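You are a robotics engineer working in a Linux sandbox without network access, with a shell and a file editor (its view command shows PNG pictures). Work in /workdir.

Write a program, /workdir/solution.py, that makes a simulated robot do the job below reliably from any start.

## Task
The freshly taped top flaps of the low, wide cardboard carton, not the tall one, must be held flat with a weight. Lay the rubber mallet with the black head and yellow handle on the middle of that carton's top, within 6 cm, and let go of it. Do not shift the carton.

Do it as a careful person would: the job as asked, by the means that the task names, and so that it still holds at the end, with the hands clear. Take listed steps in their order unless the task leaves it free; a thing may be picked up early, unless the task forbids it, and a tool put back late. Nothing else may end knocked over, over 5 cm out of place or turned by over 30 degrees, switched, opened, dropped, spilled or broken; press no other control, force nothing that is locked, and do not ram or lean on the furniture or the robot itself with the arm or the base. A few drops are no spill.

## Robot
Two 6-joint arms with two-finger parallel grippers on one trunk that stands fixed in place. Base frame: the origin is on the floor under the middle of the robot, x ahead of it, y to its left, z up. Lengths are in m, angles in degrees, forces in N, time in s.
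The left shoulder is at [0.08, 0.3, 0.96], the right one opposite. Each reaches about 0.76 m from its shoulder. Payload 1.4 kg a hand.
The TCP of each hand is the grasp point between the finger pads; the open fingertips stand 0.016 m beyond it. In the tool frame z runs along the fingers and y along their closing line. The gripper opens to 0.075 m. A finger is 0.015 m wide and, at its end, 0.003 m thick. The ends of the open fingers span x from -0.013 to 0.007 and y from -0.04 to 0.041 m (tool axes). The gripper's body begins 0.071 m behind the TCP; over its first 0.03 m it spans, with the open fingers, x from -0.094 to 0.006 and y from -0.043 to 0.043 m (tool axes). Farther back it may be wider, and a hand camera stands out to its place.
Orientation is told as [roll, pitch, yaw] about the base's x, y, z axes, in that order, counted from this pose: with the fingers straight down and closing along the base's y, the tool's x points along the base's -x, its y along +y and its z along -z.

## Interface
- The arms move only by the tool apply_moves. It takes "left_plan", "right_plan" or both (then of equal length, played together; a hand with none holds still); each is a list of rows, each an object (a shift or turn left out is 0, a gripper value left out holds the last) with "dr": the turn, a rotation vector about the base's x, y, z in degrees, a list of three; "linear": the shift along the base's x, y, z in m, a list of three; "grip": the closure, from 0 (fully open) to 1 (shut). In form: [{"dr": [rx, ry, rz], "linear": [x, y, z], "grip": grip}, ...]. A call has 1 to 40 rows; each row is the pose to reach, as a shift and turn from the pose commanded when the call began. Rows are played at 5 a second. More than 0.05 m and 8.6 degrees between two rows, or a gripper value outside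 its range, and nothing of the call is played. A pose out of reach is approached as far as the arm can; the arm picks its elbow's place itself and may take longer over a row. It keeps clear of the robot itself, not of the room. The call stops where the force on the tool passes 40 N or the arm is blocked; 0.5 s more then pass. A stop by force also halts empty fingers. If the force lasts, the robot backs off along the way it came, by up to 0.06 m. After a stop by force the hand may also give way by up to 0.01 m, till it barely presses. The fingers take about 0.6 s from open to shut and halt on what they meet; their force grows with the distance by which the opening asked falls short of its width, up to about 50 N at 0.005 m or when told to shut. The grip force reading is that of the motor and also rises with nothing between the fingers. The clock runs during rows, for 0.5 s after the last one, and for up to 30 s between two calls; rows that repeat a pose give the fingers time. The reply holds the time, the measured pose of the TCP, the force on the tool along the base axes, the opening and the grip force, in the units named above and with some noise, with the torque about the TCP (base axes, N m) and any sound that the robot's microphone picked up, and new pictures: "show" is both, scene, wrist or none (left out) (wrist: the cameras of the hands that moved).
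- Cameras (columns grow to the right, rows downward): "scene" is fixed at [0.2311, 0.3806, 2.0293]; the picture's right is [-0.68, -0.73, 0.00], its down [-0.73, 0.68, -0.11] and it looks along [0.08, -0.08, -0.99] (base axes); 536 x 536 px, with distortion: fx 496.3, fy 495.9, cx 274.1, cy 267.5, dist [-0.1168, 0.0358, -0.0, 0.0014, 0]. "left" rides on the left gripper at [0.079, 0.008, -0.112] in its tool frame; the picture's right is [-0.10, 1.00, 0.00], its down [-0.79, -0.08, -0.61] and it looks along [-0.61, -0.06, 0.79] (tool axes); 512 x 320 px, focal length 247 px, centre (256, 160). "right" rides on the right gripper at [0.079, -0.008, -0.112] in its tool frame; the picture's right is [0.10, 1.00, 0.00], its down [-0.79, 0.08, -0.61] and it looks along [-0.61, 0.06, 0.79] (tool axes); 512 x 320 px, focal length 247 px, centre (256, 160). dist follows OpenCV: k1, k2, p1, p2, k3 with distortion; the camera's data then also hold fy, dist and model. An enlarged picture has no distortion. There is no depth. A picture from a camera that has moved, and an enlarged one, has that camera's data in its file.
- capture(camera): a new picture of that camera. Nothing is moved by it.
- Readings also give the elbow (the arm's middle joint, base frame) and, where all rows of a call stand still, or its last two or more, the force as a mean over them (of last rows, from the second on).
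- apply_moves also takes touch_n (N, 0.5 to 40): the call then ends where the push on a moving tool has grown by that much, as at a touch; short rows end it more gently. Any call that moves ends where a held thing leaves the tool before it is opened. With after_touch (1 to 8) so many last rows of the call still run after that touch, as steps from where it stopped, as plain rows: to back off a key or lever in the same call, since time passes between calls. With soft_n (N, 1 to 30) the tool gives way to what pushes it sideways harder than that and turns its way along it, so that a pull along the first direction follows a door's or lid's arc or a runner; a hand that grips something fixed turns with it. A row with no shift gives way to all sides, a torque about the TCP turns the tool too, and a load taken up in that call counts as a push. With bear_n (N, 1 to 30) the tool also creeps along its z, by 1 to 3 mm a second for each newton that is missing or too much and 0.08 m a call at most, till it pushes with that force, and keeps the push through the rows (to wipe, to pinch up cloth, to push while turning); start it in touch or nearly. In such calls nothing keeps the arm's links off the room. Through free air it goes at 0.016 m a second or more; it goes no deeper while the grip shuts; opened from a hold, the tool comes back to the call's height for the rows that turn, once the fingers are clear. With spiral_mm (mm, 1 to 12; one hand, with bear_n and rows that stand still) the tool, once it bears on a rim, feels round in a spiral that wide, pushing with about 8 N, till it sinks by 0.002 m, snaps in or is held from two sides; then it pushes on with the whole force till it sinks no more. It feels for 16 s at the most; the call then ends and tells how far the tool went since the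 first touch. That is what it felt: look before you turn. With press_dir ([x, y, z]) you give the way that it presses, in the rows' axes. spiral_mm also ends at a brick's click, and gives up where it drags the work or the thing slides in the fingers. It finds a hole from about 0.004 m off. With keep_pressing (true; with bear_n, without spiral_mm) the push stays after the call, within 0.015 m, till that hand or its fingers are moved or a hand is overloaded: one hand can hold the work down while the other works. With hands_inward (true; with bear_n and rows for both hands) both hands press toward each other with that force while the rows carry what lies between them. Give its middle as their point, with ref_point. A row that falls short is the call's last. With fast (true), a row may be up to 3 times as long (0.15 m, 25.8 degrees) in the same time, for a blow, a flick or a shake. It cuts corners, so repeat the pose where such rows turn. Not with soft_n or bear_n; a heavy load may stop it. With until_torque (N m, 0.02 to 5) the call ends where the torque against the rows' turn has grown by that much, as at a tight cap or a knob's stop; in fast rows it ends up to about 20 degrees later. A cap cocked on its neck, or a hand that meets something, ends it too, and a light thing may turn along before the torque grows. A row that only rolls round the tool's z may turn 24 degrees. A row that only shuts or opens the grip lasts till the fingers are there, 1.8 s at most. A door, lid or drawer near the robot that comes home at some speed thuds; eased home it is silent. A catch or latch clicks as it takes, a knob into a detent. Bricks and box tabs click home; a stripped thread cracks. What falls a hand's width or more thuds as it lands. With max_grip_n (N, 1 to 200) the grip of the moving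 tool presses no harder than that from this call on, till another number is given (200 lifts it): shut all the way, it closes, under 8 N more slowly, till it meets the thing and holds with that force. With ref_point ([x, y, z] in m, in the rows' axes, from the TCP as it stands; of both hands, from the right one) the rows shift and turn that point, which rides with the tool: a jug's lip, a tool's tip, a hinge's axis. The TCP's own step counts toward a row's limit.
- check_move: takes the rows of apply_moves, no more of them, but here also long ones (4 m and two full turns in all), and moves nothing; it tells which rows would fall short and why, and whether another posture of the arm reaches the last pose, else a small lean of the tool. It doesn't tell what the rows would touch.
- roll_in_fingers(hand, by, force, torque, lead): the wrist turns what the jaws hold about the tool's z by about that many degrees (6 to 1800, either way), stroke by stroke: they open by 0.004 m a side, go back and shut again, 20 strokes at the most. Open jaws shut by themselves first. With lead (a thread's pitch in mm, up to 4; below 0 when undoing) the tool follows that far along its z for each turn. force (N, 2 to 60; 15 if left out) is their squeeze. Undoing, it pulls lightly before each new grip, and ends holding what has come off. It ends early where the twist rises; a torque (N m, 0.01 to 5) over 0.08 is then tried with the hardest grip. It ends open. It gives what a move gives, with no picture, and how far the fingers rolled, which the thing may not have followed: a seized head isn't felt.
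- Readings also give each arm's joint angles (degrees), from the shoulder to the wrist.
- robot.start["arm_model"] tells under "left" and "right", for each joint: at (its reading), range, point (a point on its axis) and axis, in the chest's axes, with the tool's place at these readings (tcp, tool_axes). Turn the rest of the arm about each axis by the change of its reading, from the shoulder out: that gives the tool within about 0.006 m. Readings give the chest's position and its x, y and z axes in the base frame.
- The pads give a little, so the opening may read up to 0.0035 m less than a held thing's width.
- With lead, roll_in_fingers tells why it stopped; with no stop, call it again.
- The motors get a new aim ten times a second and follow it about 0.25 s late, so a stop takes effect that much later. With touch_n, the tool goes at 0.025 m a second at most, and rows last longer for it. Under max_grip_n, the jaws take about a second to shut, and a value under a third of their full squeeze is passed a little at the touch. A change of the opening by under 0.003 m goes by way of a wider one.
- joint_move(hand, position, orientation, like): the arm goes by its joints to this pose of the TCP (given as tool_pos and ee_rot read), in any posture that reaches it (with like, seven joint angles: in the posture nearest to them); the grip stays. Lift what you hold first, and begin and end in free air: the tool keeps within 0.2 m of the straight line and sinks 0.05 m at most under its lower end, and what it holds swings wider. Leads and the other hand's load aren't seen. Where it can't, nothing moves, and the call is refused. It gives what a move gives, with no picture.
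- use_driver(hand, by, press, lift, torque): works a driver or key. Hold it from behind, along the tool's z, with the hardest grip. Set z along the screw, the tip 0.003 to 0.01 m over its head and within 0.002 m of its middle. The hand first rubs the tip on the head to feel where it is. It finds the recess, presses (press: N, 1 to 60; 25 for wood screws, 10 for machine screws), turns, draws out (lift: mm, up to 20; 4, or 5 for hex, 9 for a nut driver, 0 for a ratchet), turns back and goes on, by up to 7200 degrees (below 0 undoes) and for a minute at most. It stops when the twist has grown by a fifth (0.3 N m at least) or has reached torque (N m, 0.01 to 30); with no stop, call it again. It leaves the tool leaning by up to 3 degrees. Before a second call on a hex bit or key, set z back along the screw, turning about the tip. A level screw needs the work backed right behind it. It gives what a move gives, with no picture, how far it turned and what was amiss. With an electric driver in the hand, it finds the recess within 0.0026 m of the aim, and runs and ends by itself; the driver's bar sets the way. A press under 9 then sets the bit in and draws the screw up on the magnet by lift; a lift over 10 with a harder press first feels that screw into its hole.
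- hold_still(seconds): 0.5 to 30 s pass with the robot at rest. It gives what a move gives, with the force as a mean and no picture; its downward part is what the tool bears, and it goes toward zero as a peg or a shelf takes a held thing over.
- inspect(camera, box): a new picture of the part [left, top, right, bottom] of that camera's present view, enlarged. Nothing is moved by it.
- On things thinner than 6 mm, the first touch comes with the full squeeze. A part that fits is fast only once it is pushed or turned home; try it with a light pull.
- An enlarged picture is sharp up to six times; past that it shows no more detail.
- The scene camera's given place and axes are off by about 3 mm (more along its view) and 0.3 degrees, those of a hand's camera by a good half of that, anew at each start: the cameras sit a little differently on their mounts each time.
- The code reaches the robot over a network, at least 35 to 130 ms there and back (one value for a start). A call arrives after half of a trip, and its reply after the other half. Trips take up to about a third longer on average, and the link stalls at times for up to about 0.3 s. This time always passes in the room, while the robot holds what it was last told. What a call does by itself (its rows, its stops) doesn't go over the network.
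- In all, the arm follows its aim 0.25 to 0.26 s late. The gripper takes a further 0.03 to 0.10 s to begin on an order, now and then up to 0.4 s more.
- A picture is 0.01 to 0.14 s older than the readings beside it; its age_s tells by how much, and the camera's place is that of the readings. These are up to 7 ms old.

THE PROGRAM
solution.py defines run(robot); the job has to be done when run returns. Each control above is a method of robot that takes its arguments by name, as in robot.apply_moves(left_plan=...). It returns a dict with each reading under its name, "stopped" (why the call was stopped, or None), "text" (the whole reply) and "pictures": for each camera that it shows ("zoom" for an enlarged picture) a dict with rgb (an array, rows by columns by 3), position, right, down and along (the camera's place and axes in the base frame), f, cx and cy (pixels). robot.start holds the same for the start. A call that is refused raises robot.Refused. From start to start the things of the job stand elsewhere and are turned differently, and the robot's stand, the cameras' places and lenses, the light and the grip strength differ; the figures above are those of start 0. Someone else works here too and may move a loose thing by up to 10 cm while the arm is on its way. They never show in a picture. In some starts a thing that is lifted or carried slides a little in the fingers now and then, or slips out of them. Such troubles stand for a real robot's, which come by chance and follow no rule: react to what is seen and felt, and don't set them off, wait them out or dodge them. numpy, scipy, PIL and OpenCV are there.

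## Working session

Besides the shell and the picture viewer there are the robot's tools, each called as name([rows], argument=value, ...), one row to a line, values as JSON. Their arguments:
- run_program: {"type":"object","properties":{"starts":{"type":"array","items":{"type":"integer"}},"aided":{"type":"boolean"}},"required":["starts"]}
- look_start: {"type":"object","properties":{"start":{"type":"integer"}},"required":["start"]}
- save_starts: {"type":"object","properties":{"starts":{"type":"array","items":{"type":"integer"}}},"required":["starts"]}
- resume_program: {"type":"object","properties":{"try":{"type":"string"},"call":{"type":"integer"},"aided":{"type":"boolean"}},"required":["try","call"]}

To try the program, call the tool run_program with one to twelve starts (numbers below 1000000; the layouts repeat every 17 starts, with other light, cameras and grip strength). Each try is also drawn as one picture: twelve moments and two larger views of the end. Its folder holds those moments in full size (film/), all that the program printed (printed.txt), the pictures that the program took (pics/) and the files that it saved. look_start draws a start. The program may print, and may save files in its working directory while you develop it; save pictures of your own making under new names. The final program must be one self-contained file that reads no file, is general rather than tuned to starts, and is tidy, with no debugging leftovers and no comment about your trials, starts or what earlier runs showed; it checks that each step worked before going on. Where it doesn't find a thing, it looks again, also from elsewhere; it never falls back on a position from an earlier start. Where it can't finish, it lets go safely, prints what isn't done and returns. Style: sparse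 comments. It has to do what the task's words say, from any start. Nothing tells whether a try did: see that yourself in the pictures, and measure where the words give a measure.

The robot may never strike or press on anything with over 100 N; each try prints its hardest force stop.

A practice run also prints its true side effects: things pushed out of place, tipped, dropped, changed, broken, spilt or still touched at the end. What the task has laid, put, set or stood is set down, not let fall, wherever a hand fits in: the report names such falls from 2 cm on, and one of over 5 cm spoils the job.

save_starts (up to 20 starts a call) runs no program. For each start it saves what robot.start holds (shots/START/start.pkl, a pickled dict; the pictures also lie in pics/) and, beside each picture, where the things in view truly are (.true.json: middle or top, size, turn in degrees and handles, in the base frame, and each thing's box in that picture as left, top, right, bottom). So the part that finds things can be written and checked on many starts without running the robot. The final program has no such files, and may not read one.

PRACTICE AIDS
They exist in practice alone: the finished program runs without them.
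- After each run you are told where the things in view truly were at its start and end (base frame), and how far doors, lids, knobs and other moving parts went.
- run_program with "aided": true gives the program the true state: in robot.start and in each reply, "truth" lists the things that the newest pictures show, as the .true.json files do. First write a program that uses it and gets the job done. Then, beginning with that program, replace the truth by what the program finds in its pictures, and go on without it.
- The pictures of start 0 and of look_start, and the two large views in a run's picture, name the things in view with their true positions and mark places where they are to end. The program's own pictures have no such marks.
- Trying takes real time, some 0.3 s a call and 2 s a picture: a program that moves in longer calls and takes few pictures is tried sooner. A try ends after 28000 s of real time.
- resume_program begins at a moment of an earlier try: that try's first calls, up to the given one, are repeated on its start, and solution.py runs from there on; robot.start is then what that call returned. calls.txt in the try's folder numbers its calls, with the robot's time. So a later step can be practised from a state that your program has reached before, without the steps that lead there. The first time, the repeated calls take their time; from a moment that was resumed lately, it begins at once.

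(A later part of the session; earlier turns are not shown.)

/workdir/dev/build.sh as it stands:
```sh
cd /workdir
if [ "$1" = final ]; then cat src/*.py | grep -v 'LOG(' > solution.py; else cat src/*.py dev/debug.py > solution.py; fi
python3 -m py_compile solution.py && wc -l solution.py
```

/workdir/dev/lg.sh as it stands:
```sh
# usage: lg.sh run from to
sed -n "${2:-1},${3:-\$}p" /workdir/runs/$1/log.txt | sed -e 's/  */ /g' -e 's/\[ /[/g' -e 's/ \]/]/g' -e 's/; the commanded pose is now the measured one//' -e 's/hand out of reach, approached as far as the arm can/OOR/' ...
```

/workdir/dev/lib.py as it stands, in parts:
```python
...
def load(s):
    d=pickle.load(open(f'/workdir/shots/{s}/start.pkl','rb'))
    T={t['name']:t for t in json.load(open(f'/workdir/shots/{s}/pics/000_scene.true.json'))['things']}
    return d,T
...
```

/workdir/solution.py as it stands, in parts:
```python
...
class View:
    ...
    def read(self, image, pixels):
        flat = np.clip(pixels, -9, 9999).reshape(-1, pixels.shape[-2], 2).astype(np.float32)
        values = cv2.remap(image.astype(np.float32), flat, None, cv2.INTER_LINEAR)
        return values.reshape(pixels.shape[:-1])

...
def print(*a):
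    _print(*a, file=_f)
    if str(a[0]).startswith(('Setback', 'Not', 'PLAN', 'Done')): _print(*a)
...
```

run_program(starts=[42,8,25,16,33,50], aided=true)

```text
start 42: the program ran to its end; ended at 98 s after 34 calls; force stops 0; side effects: none; picture: runs/025_start42/film.png
truly, at the start (base frame, m): rubber mallet middle [0.389, 0.016, 0.818], turned -42.0 degrees; carton middle [0.62, 0.176, 0.859], turned 149.0 degrees; tape measure middle [0.652, -0.158, 0.823], turned -135.0 degrees
truly, at the end (base frame, m): rubber mallet middle [0.576, 0.15, 0.956], turned -59.0 degrees; carton middle [0.62, 0.176, 0.859], turned 149.0 degrees; tape measure middle [0.652, -0.158, 0.823], turned -135.0 degrees
PLAN right lean 54 tilt 0 cam-head s 0.087 cost 4.7 roll 0 [0.591 0.154 0.923] -60
Done: the mallet lies 5.1 cm from the middle of the low carton's top.

start 8: the program ran to its end; ended at 89 s after 33 calls; force stops 0; side effects: none; picture: runs/025_start8/film.png
truly, at the start (base frame, m): rubber mallet middle [0.389, 0.016, 0.818], turned -42.0 degrees; carton middle [0.62, 0.176, 0.859], turned 149.0 degrees; tape measure middle [0.652, -0.158, 0.823], turned -135.0 degrees
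truly, at the end (base frame, m): rubber mallet middle [0.633, 0.205, 0.956], turned -96.0 degrees; carton middle [0.62, 0.176, 0.859], turned 149.0 degrees; tape measure middle [0.652, -0.158, 0.823], turned -135.0 degrees
PLAN left lean 24 tilt 28 cam-tail s 0.069 cost 5.5 roll 0 [0.627 0.205 0.915] -92
Done: the mallet lies 3.2 cm from the middle of the low carton's top.

start 25: the program ran to its end; ended at 129 s after 46 calls; force stops 0; side effects: none; picture: runs/025_start25/film.png
truly, at the start (base frame, m): rubber mallet middle [0.389, 0.016, 0.818], turned -42.0 degrees; carton middle [0.62, 0.176, 0.859], turned 149.0 degrees; tape measure middle [0.652, -0.158, 0.823], turned -135.0 degrees
truly, at the end (base frame, m): rubber mallet middle [0.622, 0.207, 0.956], turned -93.0 degrees; carton middle [0.62, 0.176, 0.859], turned 149.0 degrees; tape measure middle [0.652, -0.158, 0.823], turned -135.0 degrees
PLAN right lean 54 tilt 0 cam-head s 0.087 cost 5.3 roll 0 [0.605 0.158 0.92 ] -64
Setback: the mallet was lost from sight
PLAN left lean 24 tilt 28 cam-tail s 0.069 cost 5.5 roll 0 [0.624 0.204 0.92 ] -92
Done: the mallet lies 3.2 cm from the middle of the low carton's top.

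start 16: the program ran to its end; ended at 205 s after 96 calls; force stops 0; side effects: none; picture: runs/025_start16/film.png
truly, at the start (base frame, m): rubber mallet middle [0.487, -0.132, 0.819], turned 140.0 degrees; carton middle [0.783, 0.019, 0.859], turned 127.0 degrees; tape measure middle [0.742, -0.317, 0.823], turned -135.0 degrees
truly, at the end (base frame, m): rubber mallet middle [0.769, 0.058, 0.956], turned -129.0 degrees; carton middle [0.783, 0.019, 0.859], turned 127.0 degrees
PLAN right lean -54 tilt -18 cam-head s 0.075 cost 10.8 roll 9 [ 0.763 -0.004  0.921] 136
Setback: the shaft was sliding out of the fingers
PLAN right lean -44 tilt -18 cam-head s 0.075 cost 11.2 roll 20 [ 0.762 -0.005  0.925] 137
Setback: the shaft was sliding out of the fingers
PLAN left lean 44 tilt -18 cam-head s 0.075 cost 11.0 roll 20 [0.781 0.051 0.925] -137
Done: the mallet lies 4.2 cm from the middle of the low carton's top.

start 33: the program ran to its end; ended at 90 s after 34 calls; force stops 0; side effects: none; picture: runs/025_start33/film.png
truly, at the start (base frame, m): rubber mallet middle [0.487, -0.132, 0.819], turned 140.0 degrees; carton middle [0.783, 0.019, 0.859], turned 127.0 degrees; tape measure middle [0.742, -0.317, 0.823], turned -135.0 degrees
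truly, at the end (base frame, m): rubber mallet middle [0.757, 0.008, 0.956], turned 145.0 degrees; carton middle [0.783, 0.019, 0.859], turned 127.0 degrees
PLAN right lean -54 tilt -18 cam-head s 0.075 cost 9.4 roll 9 [0.757 0.008 0.927] 140
Done: the mallet lies 2.7 cm from the middle of the low carton's top.

start 50: the program ran to its end; ended at 90 s after 35 calls; force stops 0; side effects: none; picture: runs/025_start50/film.png
truly, at the start (base frame, m): rubber mallet middle [0.487, -0.132, 0.819], turned 140.0 degrees; carton middle [0.783, 0.019, 0.859], turned 127.0 degrees; tape measure middle [0.742, -0.317, 0.823], turned -135.0 degrees
truly, at the end (base frame, m): rubber mallet middle [0.749, 0.008, 0.956], turned 139.0 degrees; carton middle [0.783, 0.019, 0.859], turned 127.0 degrees
PLAN right lean -44 tilt -18 cam-head s 0.075 cost 12.1 roll 20 [0.756 0.004 0.941] 137
Done: the mallet lies 3.5 cm from the middle of the low carton's top.
```

```bash
cd /workdir && sh dev/lg.sh 025_start16 | cut -c1-200 | sed -n 1,95p; python3 dev/rep.py 025
```

```text
 1 t14 l n9 [-69 -72 146] [-4 -40 -14] -> [328 229 1031] [0 -40 -15] F [4 1 4] gap 0.0751 lag [-1 0 0] q [-0.2 0.5 0.5 -0.4 0.1 -0.] 
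 T rub [0.487, -0.132, 0.819] yaw 140.0 tilt 0 z [0.79, 0.848]
 T car [0.783, 0.019, 0.859] yaw 127.0 tilt 0 z [0.79, 0.927]
 2 t18 r n9 [-64 -45 146] [-3 -40 -10] -> [334 -347 1031] [1 -40 -10] F [3 1 3] gap 0.0749 lag [-1 0 0] q [-0.1 0.3 0.3 -0.2 0.1 0.1] 
 3 capture scene
ROOM carton [0.783 0.02 0.917] 127 mallet [0.483 -0.131 0.779] 140 flat
PLAN right lean -54 tilt -18 cam-head s 0.075 cost 10.8 roll 9 [0.763 -0.004 0.921] 136
 4 t29 r n2 [0 0 0] [0 0 0] -> [333 -347 1030] [1 -40 -10] F [2 1 1] gap 0.0402 lag [0 -1 1] q [-0.2 0.1 -0.1 0. 0.1 0.1] 
 5 t35 r n16 [35 233 -162] [58 0 -19] -> [372 -115 872] [54 -7 -55] F [2 0 0] gap 0.0402 lag [-4 1 -3] q [0.2 -0.2 0.4 0. 0.3 0.3] 
 6 capture right
 SIGHT ag 0.77 y 0.98 d 0.93 shift [-4. -5. 8.] turn [-1.3 -2.9 -3.6]
 7 capture scene
 8 t37 r n6 [29 10 -23] [3 0 -4] -> [396 -106 846] [55 -4 -59] F [-2 -2 0] gap 0.0402 lag [1 2 0] q [0.3 -0.3 -0.3 -0.1 -0.3 0.4] 
 9 t38 r n2 [-8 1 -5] [0 1 1] -> [393 -104 845] [55 -4 -58] F [1 -1 2] gap 0.0402 lag [-3 1 -3] q [0.2 -0.3 0.3 0.2 0. 0.3] 
 10 capture right
 SIGHT ag 0.72 y 0.97 d 0.87 shift [-0. 0. 1.] turn [0.2 -0.3 0.]
 11 t40 r n5 [27 10 -13] [0 0 -1] -> [414 -95 828] [54 -4 -59] F [-1 -2 5] gap 0.0402 lag [2 1 0] q [0.2 -0.2 -0.4 -0.1 -0.5 0.3] 
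 12 capture right
 SIGHT ag 0.67 y 0.92 d 0.83 shift [0. -0. 0.] turn [-0.6 -0.1 -0.1]
 13 t42 r n6 [7 5 -5] [1 0 0] -> [421 -90 824] [55 -4 -59] F [-2 -2 4] gap 0.0402 lag [1 2 0] q [0.2 -0.4 -0.3 -0.4 -0.1 0.5] 
 14 t44 r n6 [7 4 -6] [0 0 0] -> [428 -86 820] [55 -3 -59] F [-2 -1 5] gap 0.0402 lag [2 2 -1] q [0.2 -0.8 -0.5 -0.5 0.1 0.2] 
 15 t45 r n3 [2 2 -3] [0 0 1] -> [431 -84 820] [56 -3 -58] F [-7 -5 7] gap 0.0402 lag [1 2 -5] q [0.3 -1.1 -0.7 0. -0.1 -0.3] 
 16 capture right
 SIGHT ag 0.50 y 0.81 d 0.84 shift [0. -1. 0.] turn [0.1 0.1 0.3]
 17 t47 r n2 [0 0 0] [0 0 0] -> [434 -83 821] [56 -3 -58] F [-3 -2 4] gap 0.0309 lag [-3 1 -6] q [0.3 -0.9 0. -0.2 -0.2 -0.2] 
 18 t48 r n6 [0 1 -10] [-1 1 -1] -> [434 -82 816] [56 -4 -59] F [-3 -4 7] gap 0.0308 lag [-4 1 -11] q [0.5 -1.2 -0.5 1.3 -0.6 0.2] 
 19 t50 r n4 [-2 2 -4] [0 1 1] -> [436 -80 816] [56 -4 -59] F [-5 -3 6] gap 0.0308 lag [-8 1 -14] q [0.5 -1.3 -0.5 2.2 0.1 -0.1] 
 20 t51 r n2 [0 0 0] [0 0 0] -> [436 -79 814] [55 -4 -59] F [-4 -4 6] gap 0.0206 lag [-7 1 -13] q [0.4 -1.2 -0.2 1.8 0.2 -0.2] 
 21 t54 r n12 [24 10 85] [5 -8 -1] -> [435 -80 847] [54 -3 -59] F [1 0 -8] gap 0.017 lag [18 11 39] q [0.2 2. -1.3 -4.7 0.6 1.1] 
 T rub [0.489, -0.128, 0.845] yaw 139.0 tilt 27 z [0.796, 0.895]
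 22 t56 r n9 [-4 -2 -45] [0 -1 0] -> [444 -75 833] [61 -4 -59] F [-2 -2 3] gap 0.017 lag [5 4 9] q [0.3 -0.2 -0.4 -2.2 0. 0.4] 
 T rub [0.498, -0.123, 0.836] yaw 139.0 tilt 21 z [0.786, 0.886]
 23 t59 r n9 [-18 -13 -29] [-6 8 0] -> [444 -77 831] [58 -2 -60] F [1 1 -1] gap 0.017 lag [-14 -6 -19] q [0.2 0.1 0.8 4.2 -0.5 -2.2] 
 T rub [0.498, -0.125, 0.833] yaw 138.0 tilt 22 z [0.787, 0.879]
 24 t60 r n5 [0 0 0] [0 0 0] -> [443 -78 829] [58 -3 -60] F [2 2 -1] gap 0.0181 lag [-12 -5 -16] q [0.1 0.2 0.4 4.2 -0.1 -2.3] 
 T rub [0.496, -0.127, 0.829] yaw 137.0 tilt 20 z [0.781, 0.877]
 25 t62 r n1 [2 1 1] [0 0 0] -> [442 -79 827] [57 -2 -60] F [1 0 -1] gap 0.0188 lag [-10 -3 -14] q [0.2 -0.2 0.4 2.7 -0.1 -2.1] 
 T rub [0.495, -0.129, 0.826] yaw 137.0 tilt 19 z [0.776, 0.875]
 26 t63 r n2 [0 0 0] [0 0 0] -> [438 -80 824] [57 -3 -59] F [-2 -1 1] gap 0.0496 lag [-7 -2 -10] q [0.1 -0.2 0.1 2.3 -0.2 -0.9] 
 T rub [0.487, -0.136, 0.819] yaw 137.0 tilt 0 z [0.79, 0.848]
 27 t65 r n7 [-10 -15 24] [2 -2 0] -> [424 -96 835] [56 -3 -59] F [3 2 -4] gap 0.0498 lag [-2 -1 2] q [-0.2 0.8 0.4 0.5 0.3 -0.5] 
 28 t66 r n4 [-13 -16 15] [0 0 0] -> [411 -112 852] [57 -4 -59] F [2 1 -3] gap 0.0498 lag [-2 -1 1] q [-0.1 0.6 0.2 0.7 0.3 -0.3] 
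 29 t68 r n5 [-2 -5 33] [0 0 0] -> [405 -118 880] [56 -3 -59] F [0 1 -4] gap 0.0498 lag [2 0 5] q [-0.3 0.6 -0.4 0.6 0.4 -0.3] 
Setback: the shaft was sliding out of the fingers
 30 t74 r n16 [-75 -233 153] [-64 3 22] -> [333 -350 1034] [0 -41 -10] F [-2 1 -4] gap 0.0498 lag [-1 -2 4] q [-0.1 0.2 -0.6 0.5 -0.2 -0.5] 
 31 capture scene
ROOM carton [0.783 0.02 0.917] 127 mallet [0.483 -0.135 0.779] 137 flat
PLAN right lean -44 tilt -18 cam-head s 0.075 cost 11.2 roll 20 [0.762 -0.005 0.925] 137
 32 t85 r n2 [0 0 0] [0 0 0] -> [333 -350 1035] [0 -41 -10] F [-1 0 -2] gap 0.0408 lag [-1 -1 3] q [-0.3 0.2 -0.5 0.4 0. -0.6] 
 33 t90 r n16 [39 245 -170] [51 4 -23] -> [375 -107 870] [44 -9 -54] F [3 0 1] gap 0.0408 lag [-3 1 -3] q [0.2 -0.2 0.2 0.3 0.2 0.4] 
 34 capture right
 SIGHT ag 0.76 y 0.98 d 0.84 shift [-4. -5. 9.] turn [-1.1 -2.4 -4.]
 35 capture scene
 36 t93 r n5 [32 7 -14] [2 -1 -6] -> [401 -101 852] [45 -7 -60] F [-2 -1 3] gap 0.0408 lag [3 1 1] q [0.1 -0.3 -0.3 -0.6 -0.3 0.4] 
 37 capture right
 SIGHT ag 0.74 y 0.98 d 0.75 shift [-1. -1. 1.] turn [-0.4 0.1 -0.1]
 38 t94 r n4 [17 9 -19] [1 0 1] -> [418 -91 834] [46 -6 -60] F [-3 -1 2] gap 0.0408 lag [2 1 1] q [-0.1 -0.4 -0.4 -0.3 0.2 0.1] 
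 39 capture right
 SIGHT ag 0.58 y 0.97 d 0.76 shift [2. 1. 1.] turn [0.1 -0.6 -0.2]
 40 t96 r n6 [6 3 -8] [-1 0 -1] -> [426 -88 827] [46 -7 -60] F [-3 -2 2] gap 0.0408 lag [1 0 -1] q [0. -0.4 -0.2 -0.1 -0.1 0.1] 
 41 t98 r n6 [5 3 -8] [0 1 0] -> [430 -86 819] [45 -6 -60] F [-4 -1 3] gap 0.0408 lag [2 1 -1] q [-0.1 -0.8 -0.4 -0.5 0.3 0.2] 
 42 t99 r n2 [2 1 -2] [0 0 0] -> [432 -84 820] [46 -6 -60] F [-4 -2 3] gap 0.0408 lag [2 1 -3] q [0.2 -0.9 -0.5 -0.2 -0.3 0.2] 
 43 capture right
 SIGHT ag 0.48 y 0.86 d 0.78 shift [-2. -1. -2.] turn [-0.5 0.5 0.4]
 44 t101 r n2 [0 0 0] [0 0 0] -> [432 -85 816] [46 -6 -60] F [-2 0 2] gap 0.0308 lag [2 2 0] q [0.2 -0.3 -0.6 0.3 -0.4 0.2] 
 45 t102 r n4 [4 2 -4] [-1 -1 1] -> [435 -83 816] [46 -7 -59] F [-5 -3 5] gap 0.0308 lag [3 2 -4] q [0.3 -1.2 -0.8 -0.5 -0.7 -0.2] 
 46 t103 r n2 [1 1 -3] [0 0 0] -> [438 -82 816] [46 -7 -60] F [-7 -4 8] gap 0.0308 lag [2 1 -7] q [0.3 -1.7 -0.7 -0.7 -0.6 -0.] 
 47 t104 r n2 [0 0 0] [0 0 0] -> [438 -82 815] [47 -7 -60] F [-5 -4 5] gap 0.0206 lag [1 1 -6] q [0.3 -1.3 -0.7 0.1 -0.6 0.] 
 T rub [0.488, -0.135, 0.819] yaw 138.0 tilt 0 z [0.79, 0.848]
 48 t107 r n11 [17 10 77] [4 -6 0] -> [440 -83 853] [47 -8 -60] F [-2 -2 -1] gap 0.0177 lag [17 11 33] q [0.1 1.8 -1.4 -3.1 0.8 0.8] 
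 T rub [0.5, -0.126, 0.847] yaw 139.0 tilt 50 z [0.787, 0.907]
 49 t110 r n10 [-7 0 -54] [1 1 1] -> [455 -74 843] [54 -5 -60] F [-1 -5 7] gap 0.0172 lag [-5 3 -11] q [0.7 -1.3 -0. 0.2 -0.1 -0.5] 
 T rub [0.52, -0.111, 0.832] yaw 145.0 tilt 47 z [0.763, 0.902]
 50 t112 r n6 [-16 -14 -9] [-5 5 -1] -> [453 -77 844] [52 -6 -61] F [6 1 0] gap 0.0172 lag [-19 -9 -21] q [0.3 0.2 1.1 4.6 -0.7 -1.9] 
 T rub [0.517, -0.114, 0.832] yaw 144.0 tilt 49 z [0.761, 0.903]
 51 t113 r n5 [0 0 0] [0 0 0] -> [452 -77 843] [52 -6 -61] F [4 1 0] gap 0.0178 lag [-18 -8 -20] q [0.2 0.1 1. 4.5 -0.3 -1.9] 
 T rub [0.517, -0.115, 0.831] yaw 144.0 tilt 48 z [0.759, 0.903]
 52 t114 r n2 [3 2 4] [1 -1 0] -> [451 -78 843] [51 -6 -62] F [4 0 0] gap 0.0178 lag [-14 -6 -15] q [0.1 0. 0.9 3.1 0. -1.8] 
 T rub [0.516, -0.116, 0.831] yaw 144.0 tilt 47 z [0.76, 0.902]
 53 t116 r n2 [0 0 0] [0 0 0] -> [437 -89 824] [46 -8 -60] F [1 0 2] gap 0.0499 lag [0 5 3] q [0.3 0.1 -0. -0.7 0.7 0.2] 
 T rub [0.497, -0.135, 0.823] yaw 144.0 tilt 15 z [0.777, 0.87]
 54 t117 r n6 [-15 -20 14] [-1 1 0] -> [424 -102 840] [46 -8 -60] F [2 3 -3] gap 0.0498 lag [-2 -2 1] q [-0.3 0.8 0.2 1. 0.4 -0.5] 
 T rub [0.49, -0.142, 0.819] yaw 144.0 tilt 0 z [0.79, 0.848]
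 55 t119 r n4 [-11 -13 19] [0 0 0] -> [413 -115 860] [46 -8 -60] F [2 2 -4] gap 0.0498 lag [-2 -2 0] q [-0.1 0.6 0.3 0.7 0.1 -0.5] 
 56 t120 r n5 [0 -3 37] [0 -1 0] -> [409 -120 892] [46 -8 -60] F [0 0 -3] gap 0.0498 lag [2 0 5] q [-0.1 0.7 -0.4 0.6 -0. -0.5] 
Setback: the shaft was sliding out of the fingers
 57 t126 r n13 [-79 -229 138] [-53 0 27] -> [333 -348 1032] [0 -40 -10] F [-1 2 -4] gap 0.0498 lag [-2 0 3] q [0.1 0.5 -0.3 0.4 -0.2 -0.4] 
 58 capture scene
ROOM carton [0.783 0.02 0.917] 127 mallet [0.487 -0.141 0.779] 143 flat
PLAN left lean 44 tilt -18 cam-head s 0.075 cost 11.0 roll 20 [0.781 0.051 0.925] -137
 59 t134 l n2 [0 0 0] [0 0 0] -> [327 228 1029] [0 -40 -15] F [2 0 0] gap 0.0411 lag [1 0 2] q [0. 0.1 -0.1 -0.2 0.1 -0.] 
 60 t140 l n17 [111 -271 -158] [-30 43 -28] -> [442 -41 877] [-45 -10 -24] F [-3 2 1] gap 0.0411 lag [-2 -1 -4] q [-0.2 -1.2 -1.2 1.1 -0.3 0.] 
 61 capture left
 SIGHT ag 0.77 y 0.99 d 0.94 shift [-8. 3. 10.] turn [-1.6 3.7 -3.3]
 62 capture scene
025_start16 car [0. 0. 1.] Fmax 18.0 sight min [0.48 0.81 0.75] held (0.017, 0.021) rel ['z0.826 t19', 'z0.831 t47', 'z0.956 t0'] stops 0 OOR 0 snd 0
025_start25 car [0. 0. 1.] Fmax 13.0 sight min [0.45 0.87 0.34] held (0.0229, 0.0235) rel ['z0.956 t0'] stops 0 OOR 0 snd 0
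025_start33 car [0. 0. 1.] Fmax 20.0 sight min [0.46 0.9  0.65] held (0.0203, 0.0209) rel ['z0.956 t0'] stops 0 OOR 0 snd 0
025_start42 car [0. 0. 1.] Fmax 18.0 sight min [0.69 0.66 0.91] held (0.0189, 0.0192) rel ['z0.957 t0'] stops 0 OOR 0 snd 0
025_start50 car [0. 0. 1.] Fmax 17.0 sight min [0.67 0.92 0.8 ] held (0.0209, 0.0213) rel ['z0.960 t12'] stops 0 OOR 0 snd 0
025_start8 car [0. 0. 1.] Fmax 19.0 sight min [0.61 0.99 0.93] held (0.0226, 0.0235) rel ['z0.956 t0'] stops 0 OOR 0 snd 0
```

```bash
cd /workdir && sh dev/lg.sh 025_start25 | cut -c1-200 | sed -n 1,36p; sh dev/lg.sh 025_start42 | cut -c1-200 | sed -n 16,60p
```

```text
 1 t15 l n11 [-19 158 147] [11 -39 34] -> [288 458 1031] [0 -40 35] F [1 -2 1] gap 0.0751 lag [0 1 1] q [0.3 0.3 0.3 -0.5 -0.1 -0.2] 
 T rub [0.389, 0.016, 0.818] yaw -42.0 tilt 0 z [0.789, 0.848]
 T car [0.62, 0.176, 0.859] yaw 149.0 tilt 0 z [0.79, 0.927]
 2 t19 r n9 [-63 -45 147] [-3 -41 -10] -> [333 -346 1033] [0 -40 -10] F [2 0 4] gap 0.0751 lag [0 -2 -2] q [-0.8 0.4 0.8 -0.8 0.6 -0.2] 
 3 capture scene
ROOM carton [0.623 0.174 0.92] 149 mallet [0.389 0.013 0.786] -42 flat
PLAN right lean 54 tilt 0 cam-head s 0.087 cost 5.3 roll 0 [0.605 0.158 0.92] -64
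 4 t32 r n2 [0 0 0] [0 0 0] -> [333 -346 1033] [1 -40 -10] F [2 0 2] gap 0.0399 lag [0 -2 -2] q [-0.4 0.3 0.7 -0.7 0.2 -0.2] 
 5 t40 r n29 [74 253 -158] [-73 -34 111] -> [408 -93 875] [-53 4 138] F [-1 0 4] gap 0.0399 lag [-1 -1 -2] q [0. -0.1 0.3 0. -0.2 -0.4] 
 6 capture right
 T rub [0.398, 0.008, 0.819] yaw -42.0 tilt 0 z [0.79, 0.848]
 SIGHT ag 0.79 y 0.98 d 0.94 shift [-3. 3. -6.] turn [-2.7 1.5 1.3]
 7 capture scene
 T rub [0.435, -0.026, 0.819] yaw -42.0 tilt 0 z [0.79, 0.848]
 8 t43 r n6 [20 27 -30] [1 3 2] -> [425 -71 843] [-52 2 139] F [-3 -1 2] gap 0.0399 lag [2 4 0] q [0.1 -0.6 -0.7 -0. 0.3 0.2] 
 T rub [0.437, -0.028, 0.819] yaw -42.0 tilt 0 z [0.79, 0.848]
 9 t44 r n1 [1 -3 -3] [-1 0 -1] -> [426 -73 839] [-51 2 139] F [-2 -2 3] gap 0.0399 lag [2 2 1] q [0.3 -0.4 -0.6 -0.1 -0.4 0.3] 
 10 capture right
 SIGHT ag 0.45 y 0.87 d 0.34 shift [19. 2. -2.] turn [-0. -4.1 -6.]
Setback: the mallet was lost from sight
 11 t46 r n2 [0 0 0] [0 0 0] -> [427 -72 840] [-51 2 139] F [-2 -2 1] gap 0.0497 lag [1 1 0] q [0.2 -0.4 -0.4 -0.2 -0.4 0.3] 
 12 t47 r n5 [-17 -17 16] [0 0 1] -> [413 -87 856] [-51 2 139] F [3 3 -2] gap 0.0497 lag [-2 -1 -1] q [-0.1 0.4 0.2 0.8 0.5 -0.2] 
 13 t49 r n4 [-13 -13 15] [0 0 0] -> [400 -100 872] [-51 2 139] F [2 3 -2] gap 0.0497 lag [-2 -2 -1] q [-0.4 0.5 0.1 1. 0.8 -0.3] 
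 14 t50 r n5 [0 -4 38] [1 -1 0] -> [396 -107 904] [-51 2 139] F [-2 1 -4] gap 0.0497 lag [2 1 5] q [-0.2 0.4 -0.5 0.2 0.4 -0.2] 
 15 t58 r n28 [-65 -245 126] [70 34 -114] -> [334 -349 1032] [0 -40 -10] F [2 1 -1] gap 0.0497 lag [-1 -1 2] q [-0.3 0.1 -0.5 0.4 -0.1 0.3] 
 16 capture scene
ROOM carton [0.623 0.174 0.92] 149 mallet [0.437 -0.031 0.785] -42 flat
PLAN left lean 24 tilt 28 cam-tail s 0.069 cost 5.5 roll 0 [0.624 0.204 0.92] -92
 17 t71 l n2 [0 0 0] [0 0 0] -> [287 458 1031] [0 -40 35] F [2 1 2] gap 0.0498 lag [0 0 1] q [0.1 0.1 0.1 -0.2 -0.1 -0.2] 
 18 t79 l n30 [151 -528 -158] [28 9 -73] -> [440 -68 876] [28 -28 -55] F [0 3 -1] gap 0.0498 lag [-1 -1 -2] q [-0.3 -0.7 -0.5 0.3 0.7 0.] 
 19 capture left
 SIGHT ag 0.52 y 0.99 d 0.95 shift [-6. -6. 9.] turn [0.9 0.1 3.2]
 20 capture scene
 21 t82 l n3 [8 -9 -17] [-1 -1 4] -> [448 -76 860] [29 -29 -52] F [-2 6 0] gap 0.0498 lag [-1 -2 -3] q [-0.3 -0.8 -0.8 0.4 0.5 -0.5] 
 22 capture left
 SIGHT ag 0.76 y 0.99 d 0.95 shift [6. -2. 6.] turn [-3.8 -4.2 -1.4]
 10 t46 r n4 [14 15 -19] [-1 2 0] -> [444 -53 820] [-53 3 138] F [-1 0 0] gap 0.0402 lag [0 1 -3] q [0.1 -0.3 -0.4 0.8 0.1 0.2] 
 11 capture right
 SIGHT ag 0.69 y 0.89 d 0.92 shift [-0. 2. -1.] turn [1.3 -1.3 -1.9]
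 12 t49 r n8 [7 7 -3] [0 -2 -2] -> [448 -47 814] [-53 4 137] F [-2 -2 3] gap 0.0402 lag [2 2 0] q [0.3 -0.7 -0.2 -1.4 -0.7 0.6] 
 13 t51 r n6 [6 5 -6] [0 0 -1] -> [454 -41 811] [-54 4 136] F [-5 -4 6] gap 0.0402 lag [2 2 -4] q [0.1 -1. -0.8 -0.1 -0.1 0.3] 
 14 t53 r n6 [0 1 -10] [-1 2 1] -> [459 -38 811] [-54 4 136] F [-10 -5 7] gap 0.0399 lag [-3 0 -14] q [-0.1 -1.6 -0.6 1.1 1. -0.] 
 15 capture right
 SIGHT ag 0.74 y 0.66 d 0.95 shift [2. 0. -0.] turn [0.8 0.1 -0.1]
 16 t54 r n2 [0 0 0] [0 0 0] -> [458 -38 808] [-54 4 136] F [-5 -2 4] gap 0.0309 lag [-3 0 -10] q [-0.1 -1.1 -0.5 1.1 0.9 0.1] 
 17 t56 r n6 [5 2 -3] [1 -1 0] -> [462 -36 807] [-55 4 136] F [-6 -3 7] gap 0.0308 lag [-1 0 -13] q [-0.3 -2. -0.9 0.5 1. 0.2] 
 18 t58 r n5 [-2 -2 -9] [-1 1 0] -> [464 -34 807] [-56 4 137] F [-7 -4 7] gap 0.0308 lag [-5 -4 -22] q [-0.3 -2.1 -0.8 2.6 0.6 0.4] 
 19 t59 r n2 [0 0 0] [0 0 0] -> [463 -35 802] [-55 4 137] F [-8 -4 7] gap 0.0189 lag [-4 -3 -17] q [-0.3 -1.6 -0.6 1.9 0.8 0.2] 
 T rub [0.389, 0.017, 0.818] yaw -42.0 tilt 0 z [0.789, 0.848]
 20 t62 r n13 [19 13 90] [5 -9 0] -> [462 -35 835] [-54 4 137] F [2 1 -8] gap 0.0189 lag [16 9 41] q [-0.1 2.4 -0.9 -4. -0.4 -1.2] 
 T rub [0.386, 0.016, 0.85] yaw -42.0 tilt 1 z [0.819, 0.881]
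 21 t67 r n11 [78 -26 139] [3 1 3] -> [539 -59 958] [-54 -1 139] F [-1 1 -9] gap 0.0189 lag [16 7 57] q [-0.2 2.5 -2. -4.8 0.4 -0.8] 
 T rub [0.463, -0.009, 0.978] yaw -40.0 tilt 5 z [0.934, 1.022]
 22 t70 r n9 [69 61 37] [-1 -2 -11] -> [611 4 1003] [-56 3 129] F [-1 -2 -2] gap 0.0189 lag [13 6 49] q [0.1 1.1 -2.4 -4.7 -0.9 -0.8] 
 T rub [0.544, 0.064, 1.019] yaw -50.0 tilt 2 z [0.985, 1.053]
 23 t72 r n6 [19 72 11] [4 -2 -9] -> [635 78 1014] [-59 2 120] F [-12 -10 -8] gap 0.0189 lag [8 3 48] q [0.1 1.4 -1.4 -5.3 -1.6 -0.9] 
 T rub [0.575, 0.148, 1.028] yaw -58.0 tilt 5 z [0.99, 1.066]
 24 capture scene
 25 t76 r n14 [4 3 -77] [-4 5 0] -> [636 79 946] [-54 3 120] F [3 2 -2] gap 0.0189 lag [11 6 39] q [0.1 1. -1. -5. -1.5 -1.1] 
 T rub [0.577, 0.15, 0.959] yaw -59.0 tilt 1 z [0.927, 0.992]
 26 t80 r n14 [-19 -10 -71] [-6 11 1] -> [636 79 943] [-54 4 120] F [6 6 3] gap 0.0189 lag [-8 -4 -30] q [-0.1 -1.4 0.4 2.9 0.9 1.] 
 T rub [0.577, 0.15, 0.958] yaw -59.0 tilt 1 z [0.927, 0.988]
 27 t81 r n5 [0 0 0] [0 0 0] -> [636 78 942] [-53 4 120] F [-2 -2 2] gap 0.0192 lag [-8 -4 -28] q [-0. -1.4 0.1 2.9 0.8 0.9] 
 T rub [0.576, 0.15, 0.957] yaw -59.0 tilt 0 z [0.927, 0.987]
 T car [0.62, 0.176, 0.858] yaw 149.0 tilt 0 z [0.79, 0.927]
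 28 t82 r n1 [2 1 4] [0 -1 0] -> [636 78 942] [-53 4 120] F [-9 -7 0] gap 0.0192 lag [-6 -2 -24] q [-0. -1.4 0. 2.2 0.8 0.7] 
 29 t83 r n2 [0 0 0] [0 0 0] -> [641 82 954] [-56 4 120] F [0 0 3] gap 0.0504 lag [-12 -6 -37] q [-0. -1.4 0.5 4.7 1. 0.7] 
 T rub [0.576, 0.15, 0.956] yaw -59.0 tilt 0 z [0.927, 0.985]
 30 t86 r n11 [-8 -3 55] [4 -6 -1] -> [623 73 964] [-56 4 119] F [6 5 0] gap 0.0503 lag [-1 0 9] q [0.1 1. 0.7 -0.7 -0.3 0.2] 
 T car [0.62, 0.176, 0.859] yaw 149.0 tilt 0 z [0.79, 0.927]
 31 t88 r n4 [-19 -10 17] [0 0 0] -> [604 63 981] [-56 4 120] F [6 4 0] gap 0.0503 lag [-1 0 9] q [0.1 1. 0.3 -0.3 -0.2 0.2] 
 32 t89 r n5 [-7 -4 36] [0 0 0] -> [597 58 1012] [-56 4 120] F [-2 -2 -3] gap 0.0503 lag [-1 1 13] q [0.2 0.8 -0.9 0.7 -0.3 0.3] 
 33 t97 r n29 [-266 -405 7] [74 26 -94] -> [333 -346 1034] [0 -41 -10] F [3 1 2] gap 0.0503 lag [-3 0 -2] q [-0.5 0.1 0.1 0.8 0.4 0.2] 
 34 capture scene
ROOM carton [0.609 0.17 0.922] 149 mallet [0.565 0.144 0.923] -59 flat
Done: the mallet lies 5.1 cm from the middle of the low carton's top.
```

View /workdir/runs/025_start16/film.png

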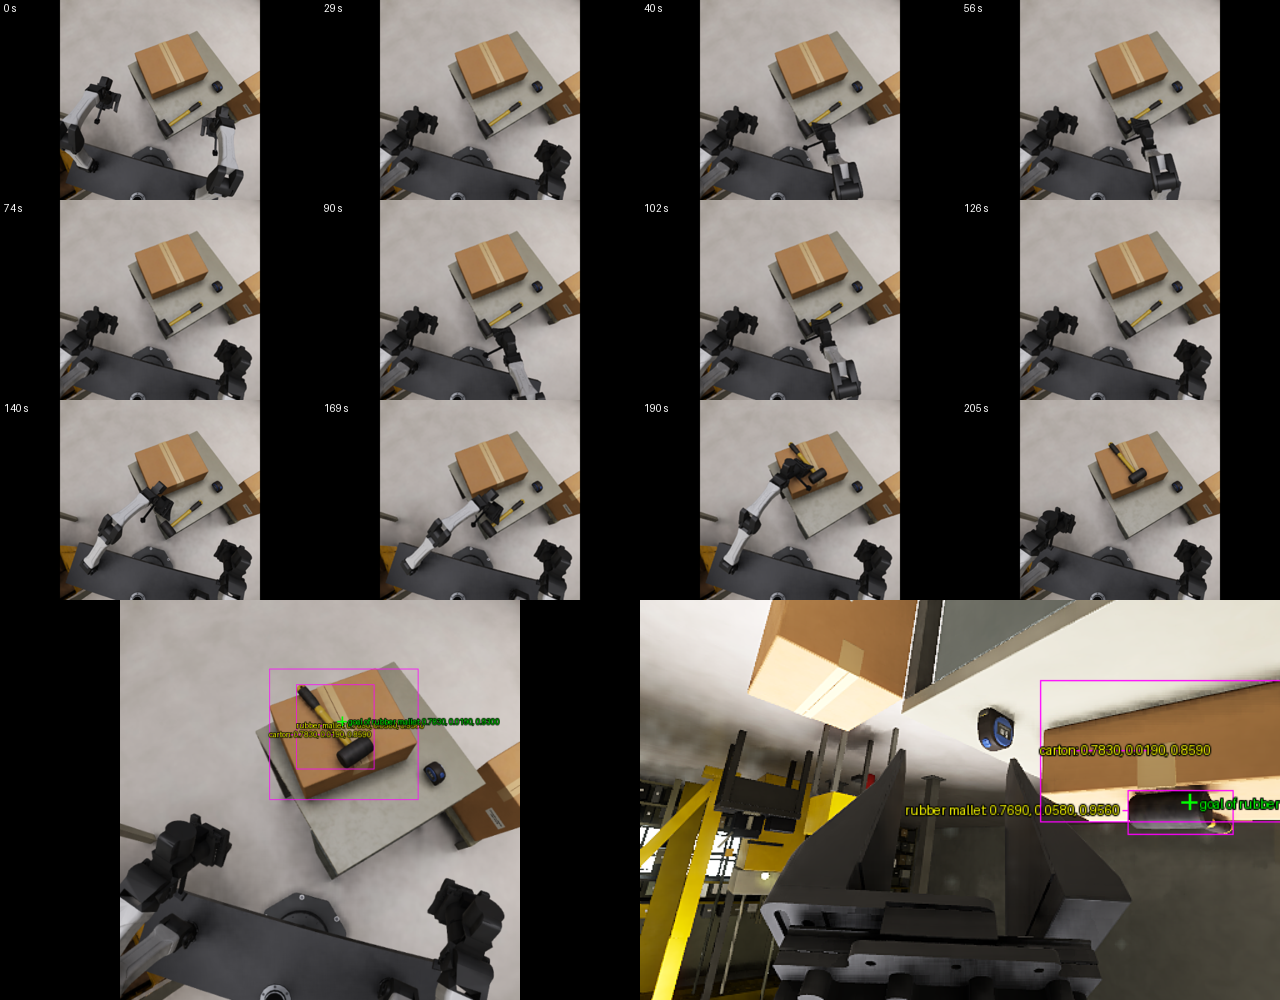

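```bash
cd /workdir && sh dev/build.sh final && awk 'length>120{print FILENAME": "FNR": "length}' solution.py; python3 -m pyflakes solution.py 2>&1 | head; grep -n -B3 -A2 -e '-----------' solution.py; cat dev/err.py | head -30; python3 -c "
import json,glob
from collections import Counter
c=Counter()
for f in glob.glob('shots/*/pics/*scene*.true.json'):
    d=json.load(open(f))
    L=d if isinstance(d,list) else d.get('things',d)
    for t in L: c[(t['name'],str(t.get('size')))]+=1
print(c)"
```

```text
1226 solution.py
python3.13: No module named pyflakes
24-UP = np.array([0.0, 0.0, 1.0])
25-
26-
27:# ---------------------------------------------------------------- geometry
28-
29-def unit(v):
--
91-    return np.stack(np.meshgrid(*axes, indexing="ij"), -1).reshape(-1, len(axes))
92-
93-
94:# ---------------------------------------------------------------- vision
95-
96-class View:
--
452-    other = ndimage.binary_opening(ndimage.binary_closing(other), np.ones((3, 3)))
453-    apart = ndimage.distance_transform_edt(~other) * CELL if other.any() else np.ones(other.shape)
454-    return SimpleNamespace(pose=pose, apart=apart)
455:# ---------------------------------------------------------------- the robot's shape
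456-
457-# Joints: azimuth, upper arm's rise, elbow's bend, wrist's pitch, swing and roll.
--
562-    return np.concatenate([centres, np.broadcast_to(balls[..., 3:], centres.shape[:-1] + (1,))], -1)
563-
564-
565:# ---------------------------------------------------------------- planning
566-
567-STANDOFF, LIFT, NARROW, FALLS_SHORT, DETOUR = 0.08, 0.033, 0.031, 0.006, 2.5
--
803-            found.append((result.fun, way))
804-    return min(found, key=lambda pair: pair[0])[1] if found else None
805-
806:# ---------------------------------------------------------------- moving
807-
808-CREEP, TOUCH = 0.012, 18
--
952-        raise Setback("nothing bore the mallet up")
953-
954-
955:# ---------------------------------------------------------------- the job
956-
957-PARK = np.radians([0, 115, 105, 60, 0, 0])
import re,glob,sys,numpy as np
np.set_printoptions(precision=1,suppress=True)
A=[]
for f in sorted(sum([glob.glob(f'runs/{a}*/log.txt') for a in sys.argv[1:]],[])):
    L=open(f).read().split('\n'); plan=None
    for l in L:
        if l.startswith('PLAN'): plan=l
        if l.startswith('Setback'): plan=None
        if l.startswith('ROOM') and plan:
            v=[np.array(x.split(),float) for x in re.findall(r'\[(.*?)\]',l)]; g=np.array(re.search(r'\[(.*?)\]',plan).group(1).split(),float)
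            if g[2]<.87: continue
            sh=np.array([.08,.3 if 'left' in plan else -.3]); r=g[:2]-sh; d=np.linalg.norm(r); r/=d; t=np.array([-r[1],r[0]])
            e=(v[1]-g)[:2]*1000; yaw=float(plan.split()[-1]); dy=(float(re.search(r'\] (\S+) (flat|ON)',l).group(1))-yaw+180)%360-180
            lean=float(plan.split()[3]); a=np.radians(yaw)
            A.append([e@r,e@t*np.sign(sh[1]),e@[np.cos(a),np.sin(a)],np.linalg.norm(e),dy,np.linalg.norm((g-v[0])[:2])*1000,np.linalg.norm((v[1]-v[0])[:2])*1000,d*1000,lean,float(re.search(r'roll (\S+)',plan).group(1))])
A=np.array(A); print('radial tang along |e| dyaw planned final dist lean roll'); print(A[np.argsort(A[:,7])].round().astype(int)); print(A.mean(0),A.std(0))
Counter({('rubber mallet', '[0.319, 0.101, 0.058]'): 57, ('carton', '[0.38, 0.3, 0.137]'): 57, ('tape measure', '[0.072, 0.032, 0.067]'): 47})
```

```bash
cd /workdir && python3 - <<'E'
import glob
fs=sorted(glob.glob('src/*.py'))
for i,f in enumerate(fs):
    s=open(f).read().strip('\n')+'\n'
    open(f,'w').write(('\n\n' if i else '')+s)
E
sh dev/build.sh final
python3 - <<'E'
import ast,re
src=open('/workdir/solution.py').read(); t=ast.parse(src)
names=set()
for n in ast.walk(t):
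    if isinstance(n,(ast.FunctionDef,ast.ClassDef)): names.add(n.name)
    if isinstance(n,ast.Name) and isinstance(n.ctx,ast.Store): names.add(n.id)
    if isinstance(n,ast.Attribute) and isinstance(n.ctx,ast.Store): names.add(n.attr)
    if isinstance(n,ast.alias): names.add((n.asname or n.name))
    if isinstance(n,ast.arg): names.add(n.arg)
print([n for n in names if len(re.findall(r'\b'+n+r'\b',src))<2])
# locals stored but never loaded
for f in ast.walk(t):
    if isinstance(f,ast.FunctionDef):
        st={n.id for n in ast.walk(f) if isinstance(n,ast.Name) and isinstance(n.ctx,ast.Store)}|{a.arg for a in f.args.args}
        ld={n.id for n in ast.walk(f) if isinstance(n,ast.Name) and isinstance(n.ctx,ast.Load)}
        u=st-ld-{'_','self'}
        if u: print(f.name,u)
print('LOG' in src, 'truth' in src, 'open(' in src)
E
grep -n "#" solution.py
```

```text
1229 solution.py
['run']
False False False
27:# ---------------------------------------------------------------- geometry
94:# ---------------------------------------------------------------- vision
457:# ---------------------------------------------------------------- the robot's shape
459:# Joints: azimuth, upper arm's rise, elbow's bend, wrist's pitch, swing and roll.
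464:GIVE = np.radians([0.6, 0.58, 0.45, 3.6, 3.3, 4.0])  # for each N m
567:# ---------------------------------------------------------------- planning
809:# ---------------------------------------------------------------- moving
958:# ---------------------------------------------------------------- the job
1166:        with suppress(Setback):  # settling in the fingers may read as a slip
```

run_program(starts=[100,101,102,103,104,105,106,107,108,109,110,111])

```text
start 100: the program ran to its end; ended at 185 s after 68 calls; force stops 0; side effects: none; picture: runs/026_start100/film.png
truly, at the start (base frame, m): rubber mallet middle [0.489, -0.066, 0.819], turned -7.0 degrees; carton middle [0.804, 0.081, 0.859], turned -40.0 degrees; tape measure middle [0.79, -0.27, 0.823], turned -135.0 degrees
truly, at the end (base frame, m): rubber mallet middle [0.76, 0.087, 0.956], turned 90.0 degrees; carton middle [0.804, 0.081, 0.859], turned -40.0 degrees
Setback: something has been moved
Done: the mallet lies 4.1 cm from the middle of the low carton's top.

start 101: the program ran to its end; ended at 107 s after 42 calls; force stops 0; side effects: none; picture: runs/026_start101/film.png
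truly, at the start (base frame, m): rubber mallet middle [0.487, -0.132, 0.819], turned 140.0 degrees; carton middle [0.783, 0.019, 0.859], turned 127.0 degrees; tape measure middle [0.742, -0.317, 0.823], turned -135.0 degrees
truly, at the end (base frame, m): rubber mallet middle [0.763, 0.026, 0.956], turned 96.0 degrees; carton middle [0.783, 0.019, 0.859], turned 127.0 degrees
Done: the mallet lies 2.0 cm from the middle of the low carton's top.

start 102: the program ran to its end; ended at 87 s after 31 calls; force stops 0; side effects: none; picture: runs/026_start102/film.png
truly, at the start (base frame, m): rubber mallet middle [0.433, 0.191, 0.819], turned -7.0 degrees; carton middle [0.404, 0.55, 0.859], turned -73.0 degrees; tape measure middle [0.655, 0.25, 0.823], turned -90.0 degrees
truly, at the end (base frame, m): rubber mallet middle [0.376, 0.537, 0.956], turned 31.0 degrees; carton middle [0.404, 0.55, 0.859], turned -73.0 degrees
Done: the mallet lies 3.2 cm from the middle of the low carton's top.

start 103: the program ran to its end; ended at 94 s after 33 calls; force stops 0; side effects: none; picture: runs/026_start103/film.png
truly, at the start (base frame, m): rubber mallet middle [0.435, 0.167, 0.819], turned -99.0 degrees; carton middle [0.731, 0.089, 0.859], turned -94.0 degrees; tape measure middle [0.5, -0.171, 0.823], turned 180.0 degrees
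truly, at the end (base frame, m): rubber mallet middle [0.738, 0.109, 0.956], turned -111.0 degrees; carton middle [0.731, 0.089, 0.859], turned -94.0 degrees; tape measure middle [0.5, -0.171, 0.823], turned 180.0 degrees
Done: the mallet lies 2.3 cm from the middle of the low carton's top.

start 104: the simulator could not run this start; take another

start 105: the program ran to its end; ended at 128 s after 46 calls; force stops 0; side effects: none; picture: runs/026_start105/film.png
truly, at the start (base frame, m): rubber mallet middle [0.559, -0.123, 0.819], turned 124.0 degrees; carton middle [0.803, 0.066, 0.859], turned -128.0 degrees; tape measure middle [0.741, -0.246, 0.823], turned -135.0 degrees
truly, at the end (base frame, m): rubber mallet middle [0.756, 0.068, 0.956], turned 75.0 degrees; carton middle [0.803, 0.066, 0.859], turned -128.0 degrees
Setback: the hand's camera does not show the mallet
Done: the mallet lies 4.7 cm from the middle of the low carton's top.

start 106: the program ran to its end; ended at 101 s after 43 calls; force stops 0; side effects: none; picture: runs/026_start106/film.png
truly, at the start (base frame, m): rubber mallet middle [0.45, -0.069, 0.819], turned 125.0 degrees; carton middle [0.675, 0.191, 0.859], turned 52.0 degrees; tape measure middle [0.652, -0.228, 0.823], turned -135.0 degrees
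truly, at the end (base frame, m): rubber mallet middle [0.674, 0.17, 0.956], turned 83.0 degrees; carton middle [0.675, 0.191, 0.859], turned 52.0 degrees; tape measure middle [0.652, -0.228, 0.823], turned -135.0 degrees
Done: the mallet lies 2.2 cm from the middle of the low carton's top.

start 107: the program ran to its end; ended at 119 s after 39 calls; force stops 0; side effects: none; picture: runs/026_start107/film.png
truly, at the start (base frame, m): rubber mallet middle [0.408, -0.131, 0.819], turned 149.0 degrees; carton middle [0.648, 0.077, 0.859], turned -56.0 degrees; tape measure middle [0.652, -0.298, 0.823], turned -135.0 degrees
truly, at the end (base frame, m): rubber mallet middle [0.654, 0.042, 0.956], turned 130.0 degrees; carton middle [0.648, 0.077, 0.859], turned -56.0 degrees
Setback: the hand's camera does not show the mallet
Done: the mallet lies 3.5 cm from the middle of the low carton's top.

start 108: the program ran to its end; ended at 130 s after 26 calls; force stops 0; side effects: none; picture: runs/026_start108/film.png
truly, at the start (base frame, m): rubber mallet middle [0.747, -0.318, 0.819], turned -132.0 degrees; carton middle [0.592, -0.002, 0.859], turned -102.0 degrees
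truly, at the end (base frame, m): rubber mallet middle [0.785, -0.279, 0.819], turned -131.0 degrees; carton middle [0.592, -0.002, 0.859], turned -102.0 degrees
Setback: something has been moved
Not done: the mallet is not known to lie on the middle of the low carton, since no way was found to bring it there.

start 109: the program ran to its end; ended at 92 s after 33 calls; force stops 0; side effects: none; picture: runs/026_start109/film.png
truly, at the start (base frame, m): rubber mallet middle [0.523, -0.141, 0.819], turned -45.0 degrees; carton middle [0.631, 0.062, 0.859], turned -43.0 degrees; tape measure middle [0.742, -0.318, 0.823], turned -135.0 degrees
truly, at the end (base frame, m): rubber mallet middle [0.619, 0.055, 0.956], turned -39.0 degrees; carton middle [0.631, 0.062, 0.859], turned -43.0 degrees
Done: the mallet lies 1.6 cm from the middle of the low carton's top.

start 110: the program ran to its end; ended at 133 s after 49 calls; force stops 0; side effects: none; picture: runs/026_start110/film.png
truly, at the start (base frame, m): rubber mallet middle [0.389, 0.016, 0.818], turned -42.0 degrees; carton middle [0.62, 0.176, 0.859], turned 149.0 degrees; tape measure middle [0.652, -0.158, 0.823], turned -135.0 degrees
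truly, at the end (base frame, m): rubber mallet middle [0.632, 0.21, 0.956], turned -95.0 degrees; carton middle [0.62, 0.176, 0.859], turned 149.0 degrees; tape measure middle [0.652, -0.158, 0.823], turned -135.0 degrees
Setback: the mallet was lost from sight
Done: the mallet lies 3.6 cm from the middle of the low carton's top.

start 111: the program ran to its end; ended at 224 s after 77 calls; force stops 0; side effects: mallet on the floor; mallet was dropped, not set down; picture: runs/026_start111/film.png
truly, at the start (base frame, m): rubber mallet middle [0.457, -0.202, 0.819], turned 140.0 degrees; carton middle [0.665, 0.105, 0.859], turned 44.0 degrees; tape measure middle [0.65, -0.297, 0.823], turned -135.0 degrees
truly, at the end (base frame, m): carton middle [0.665, 0.105, 0.859], turned 44.0 degrees; tape measure middle [0.65, -0.298, 0.823], turned -134.0 degrees
Setback: the hand's camera does not show the mallet
Setback: the shaft was sliding out of the fingers
Setback: stopped in row 15 (right hand): the held thing left the tool; the commanded pose is now the measured one
Not done: the mallet is not known to lie on the middle of the low carton, since the mallet and the low carton were not both found.
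```

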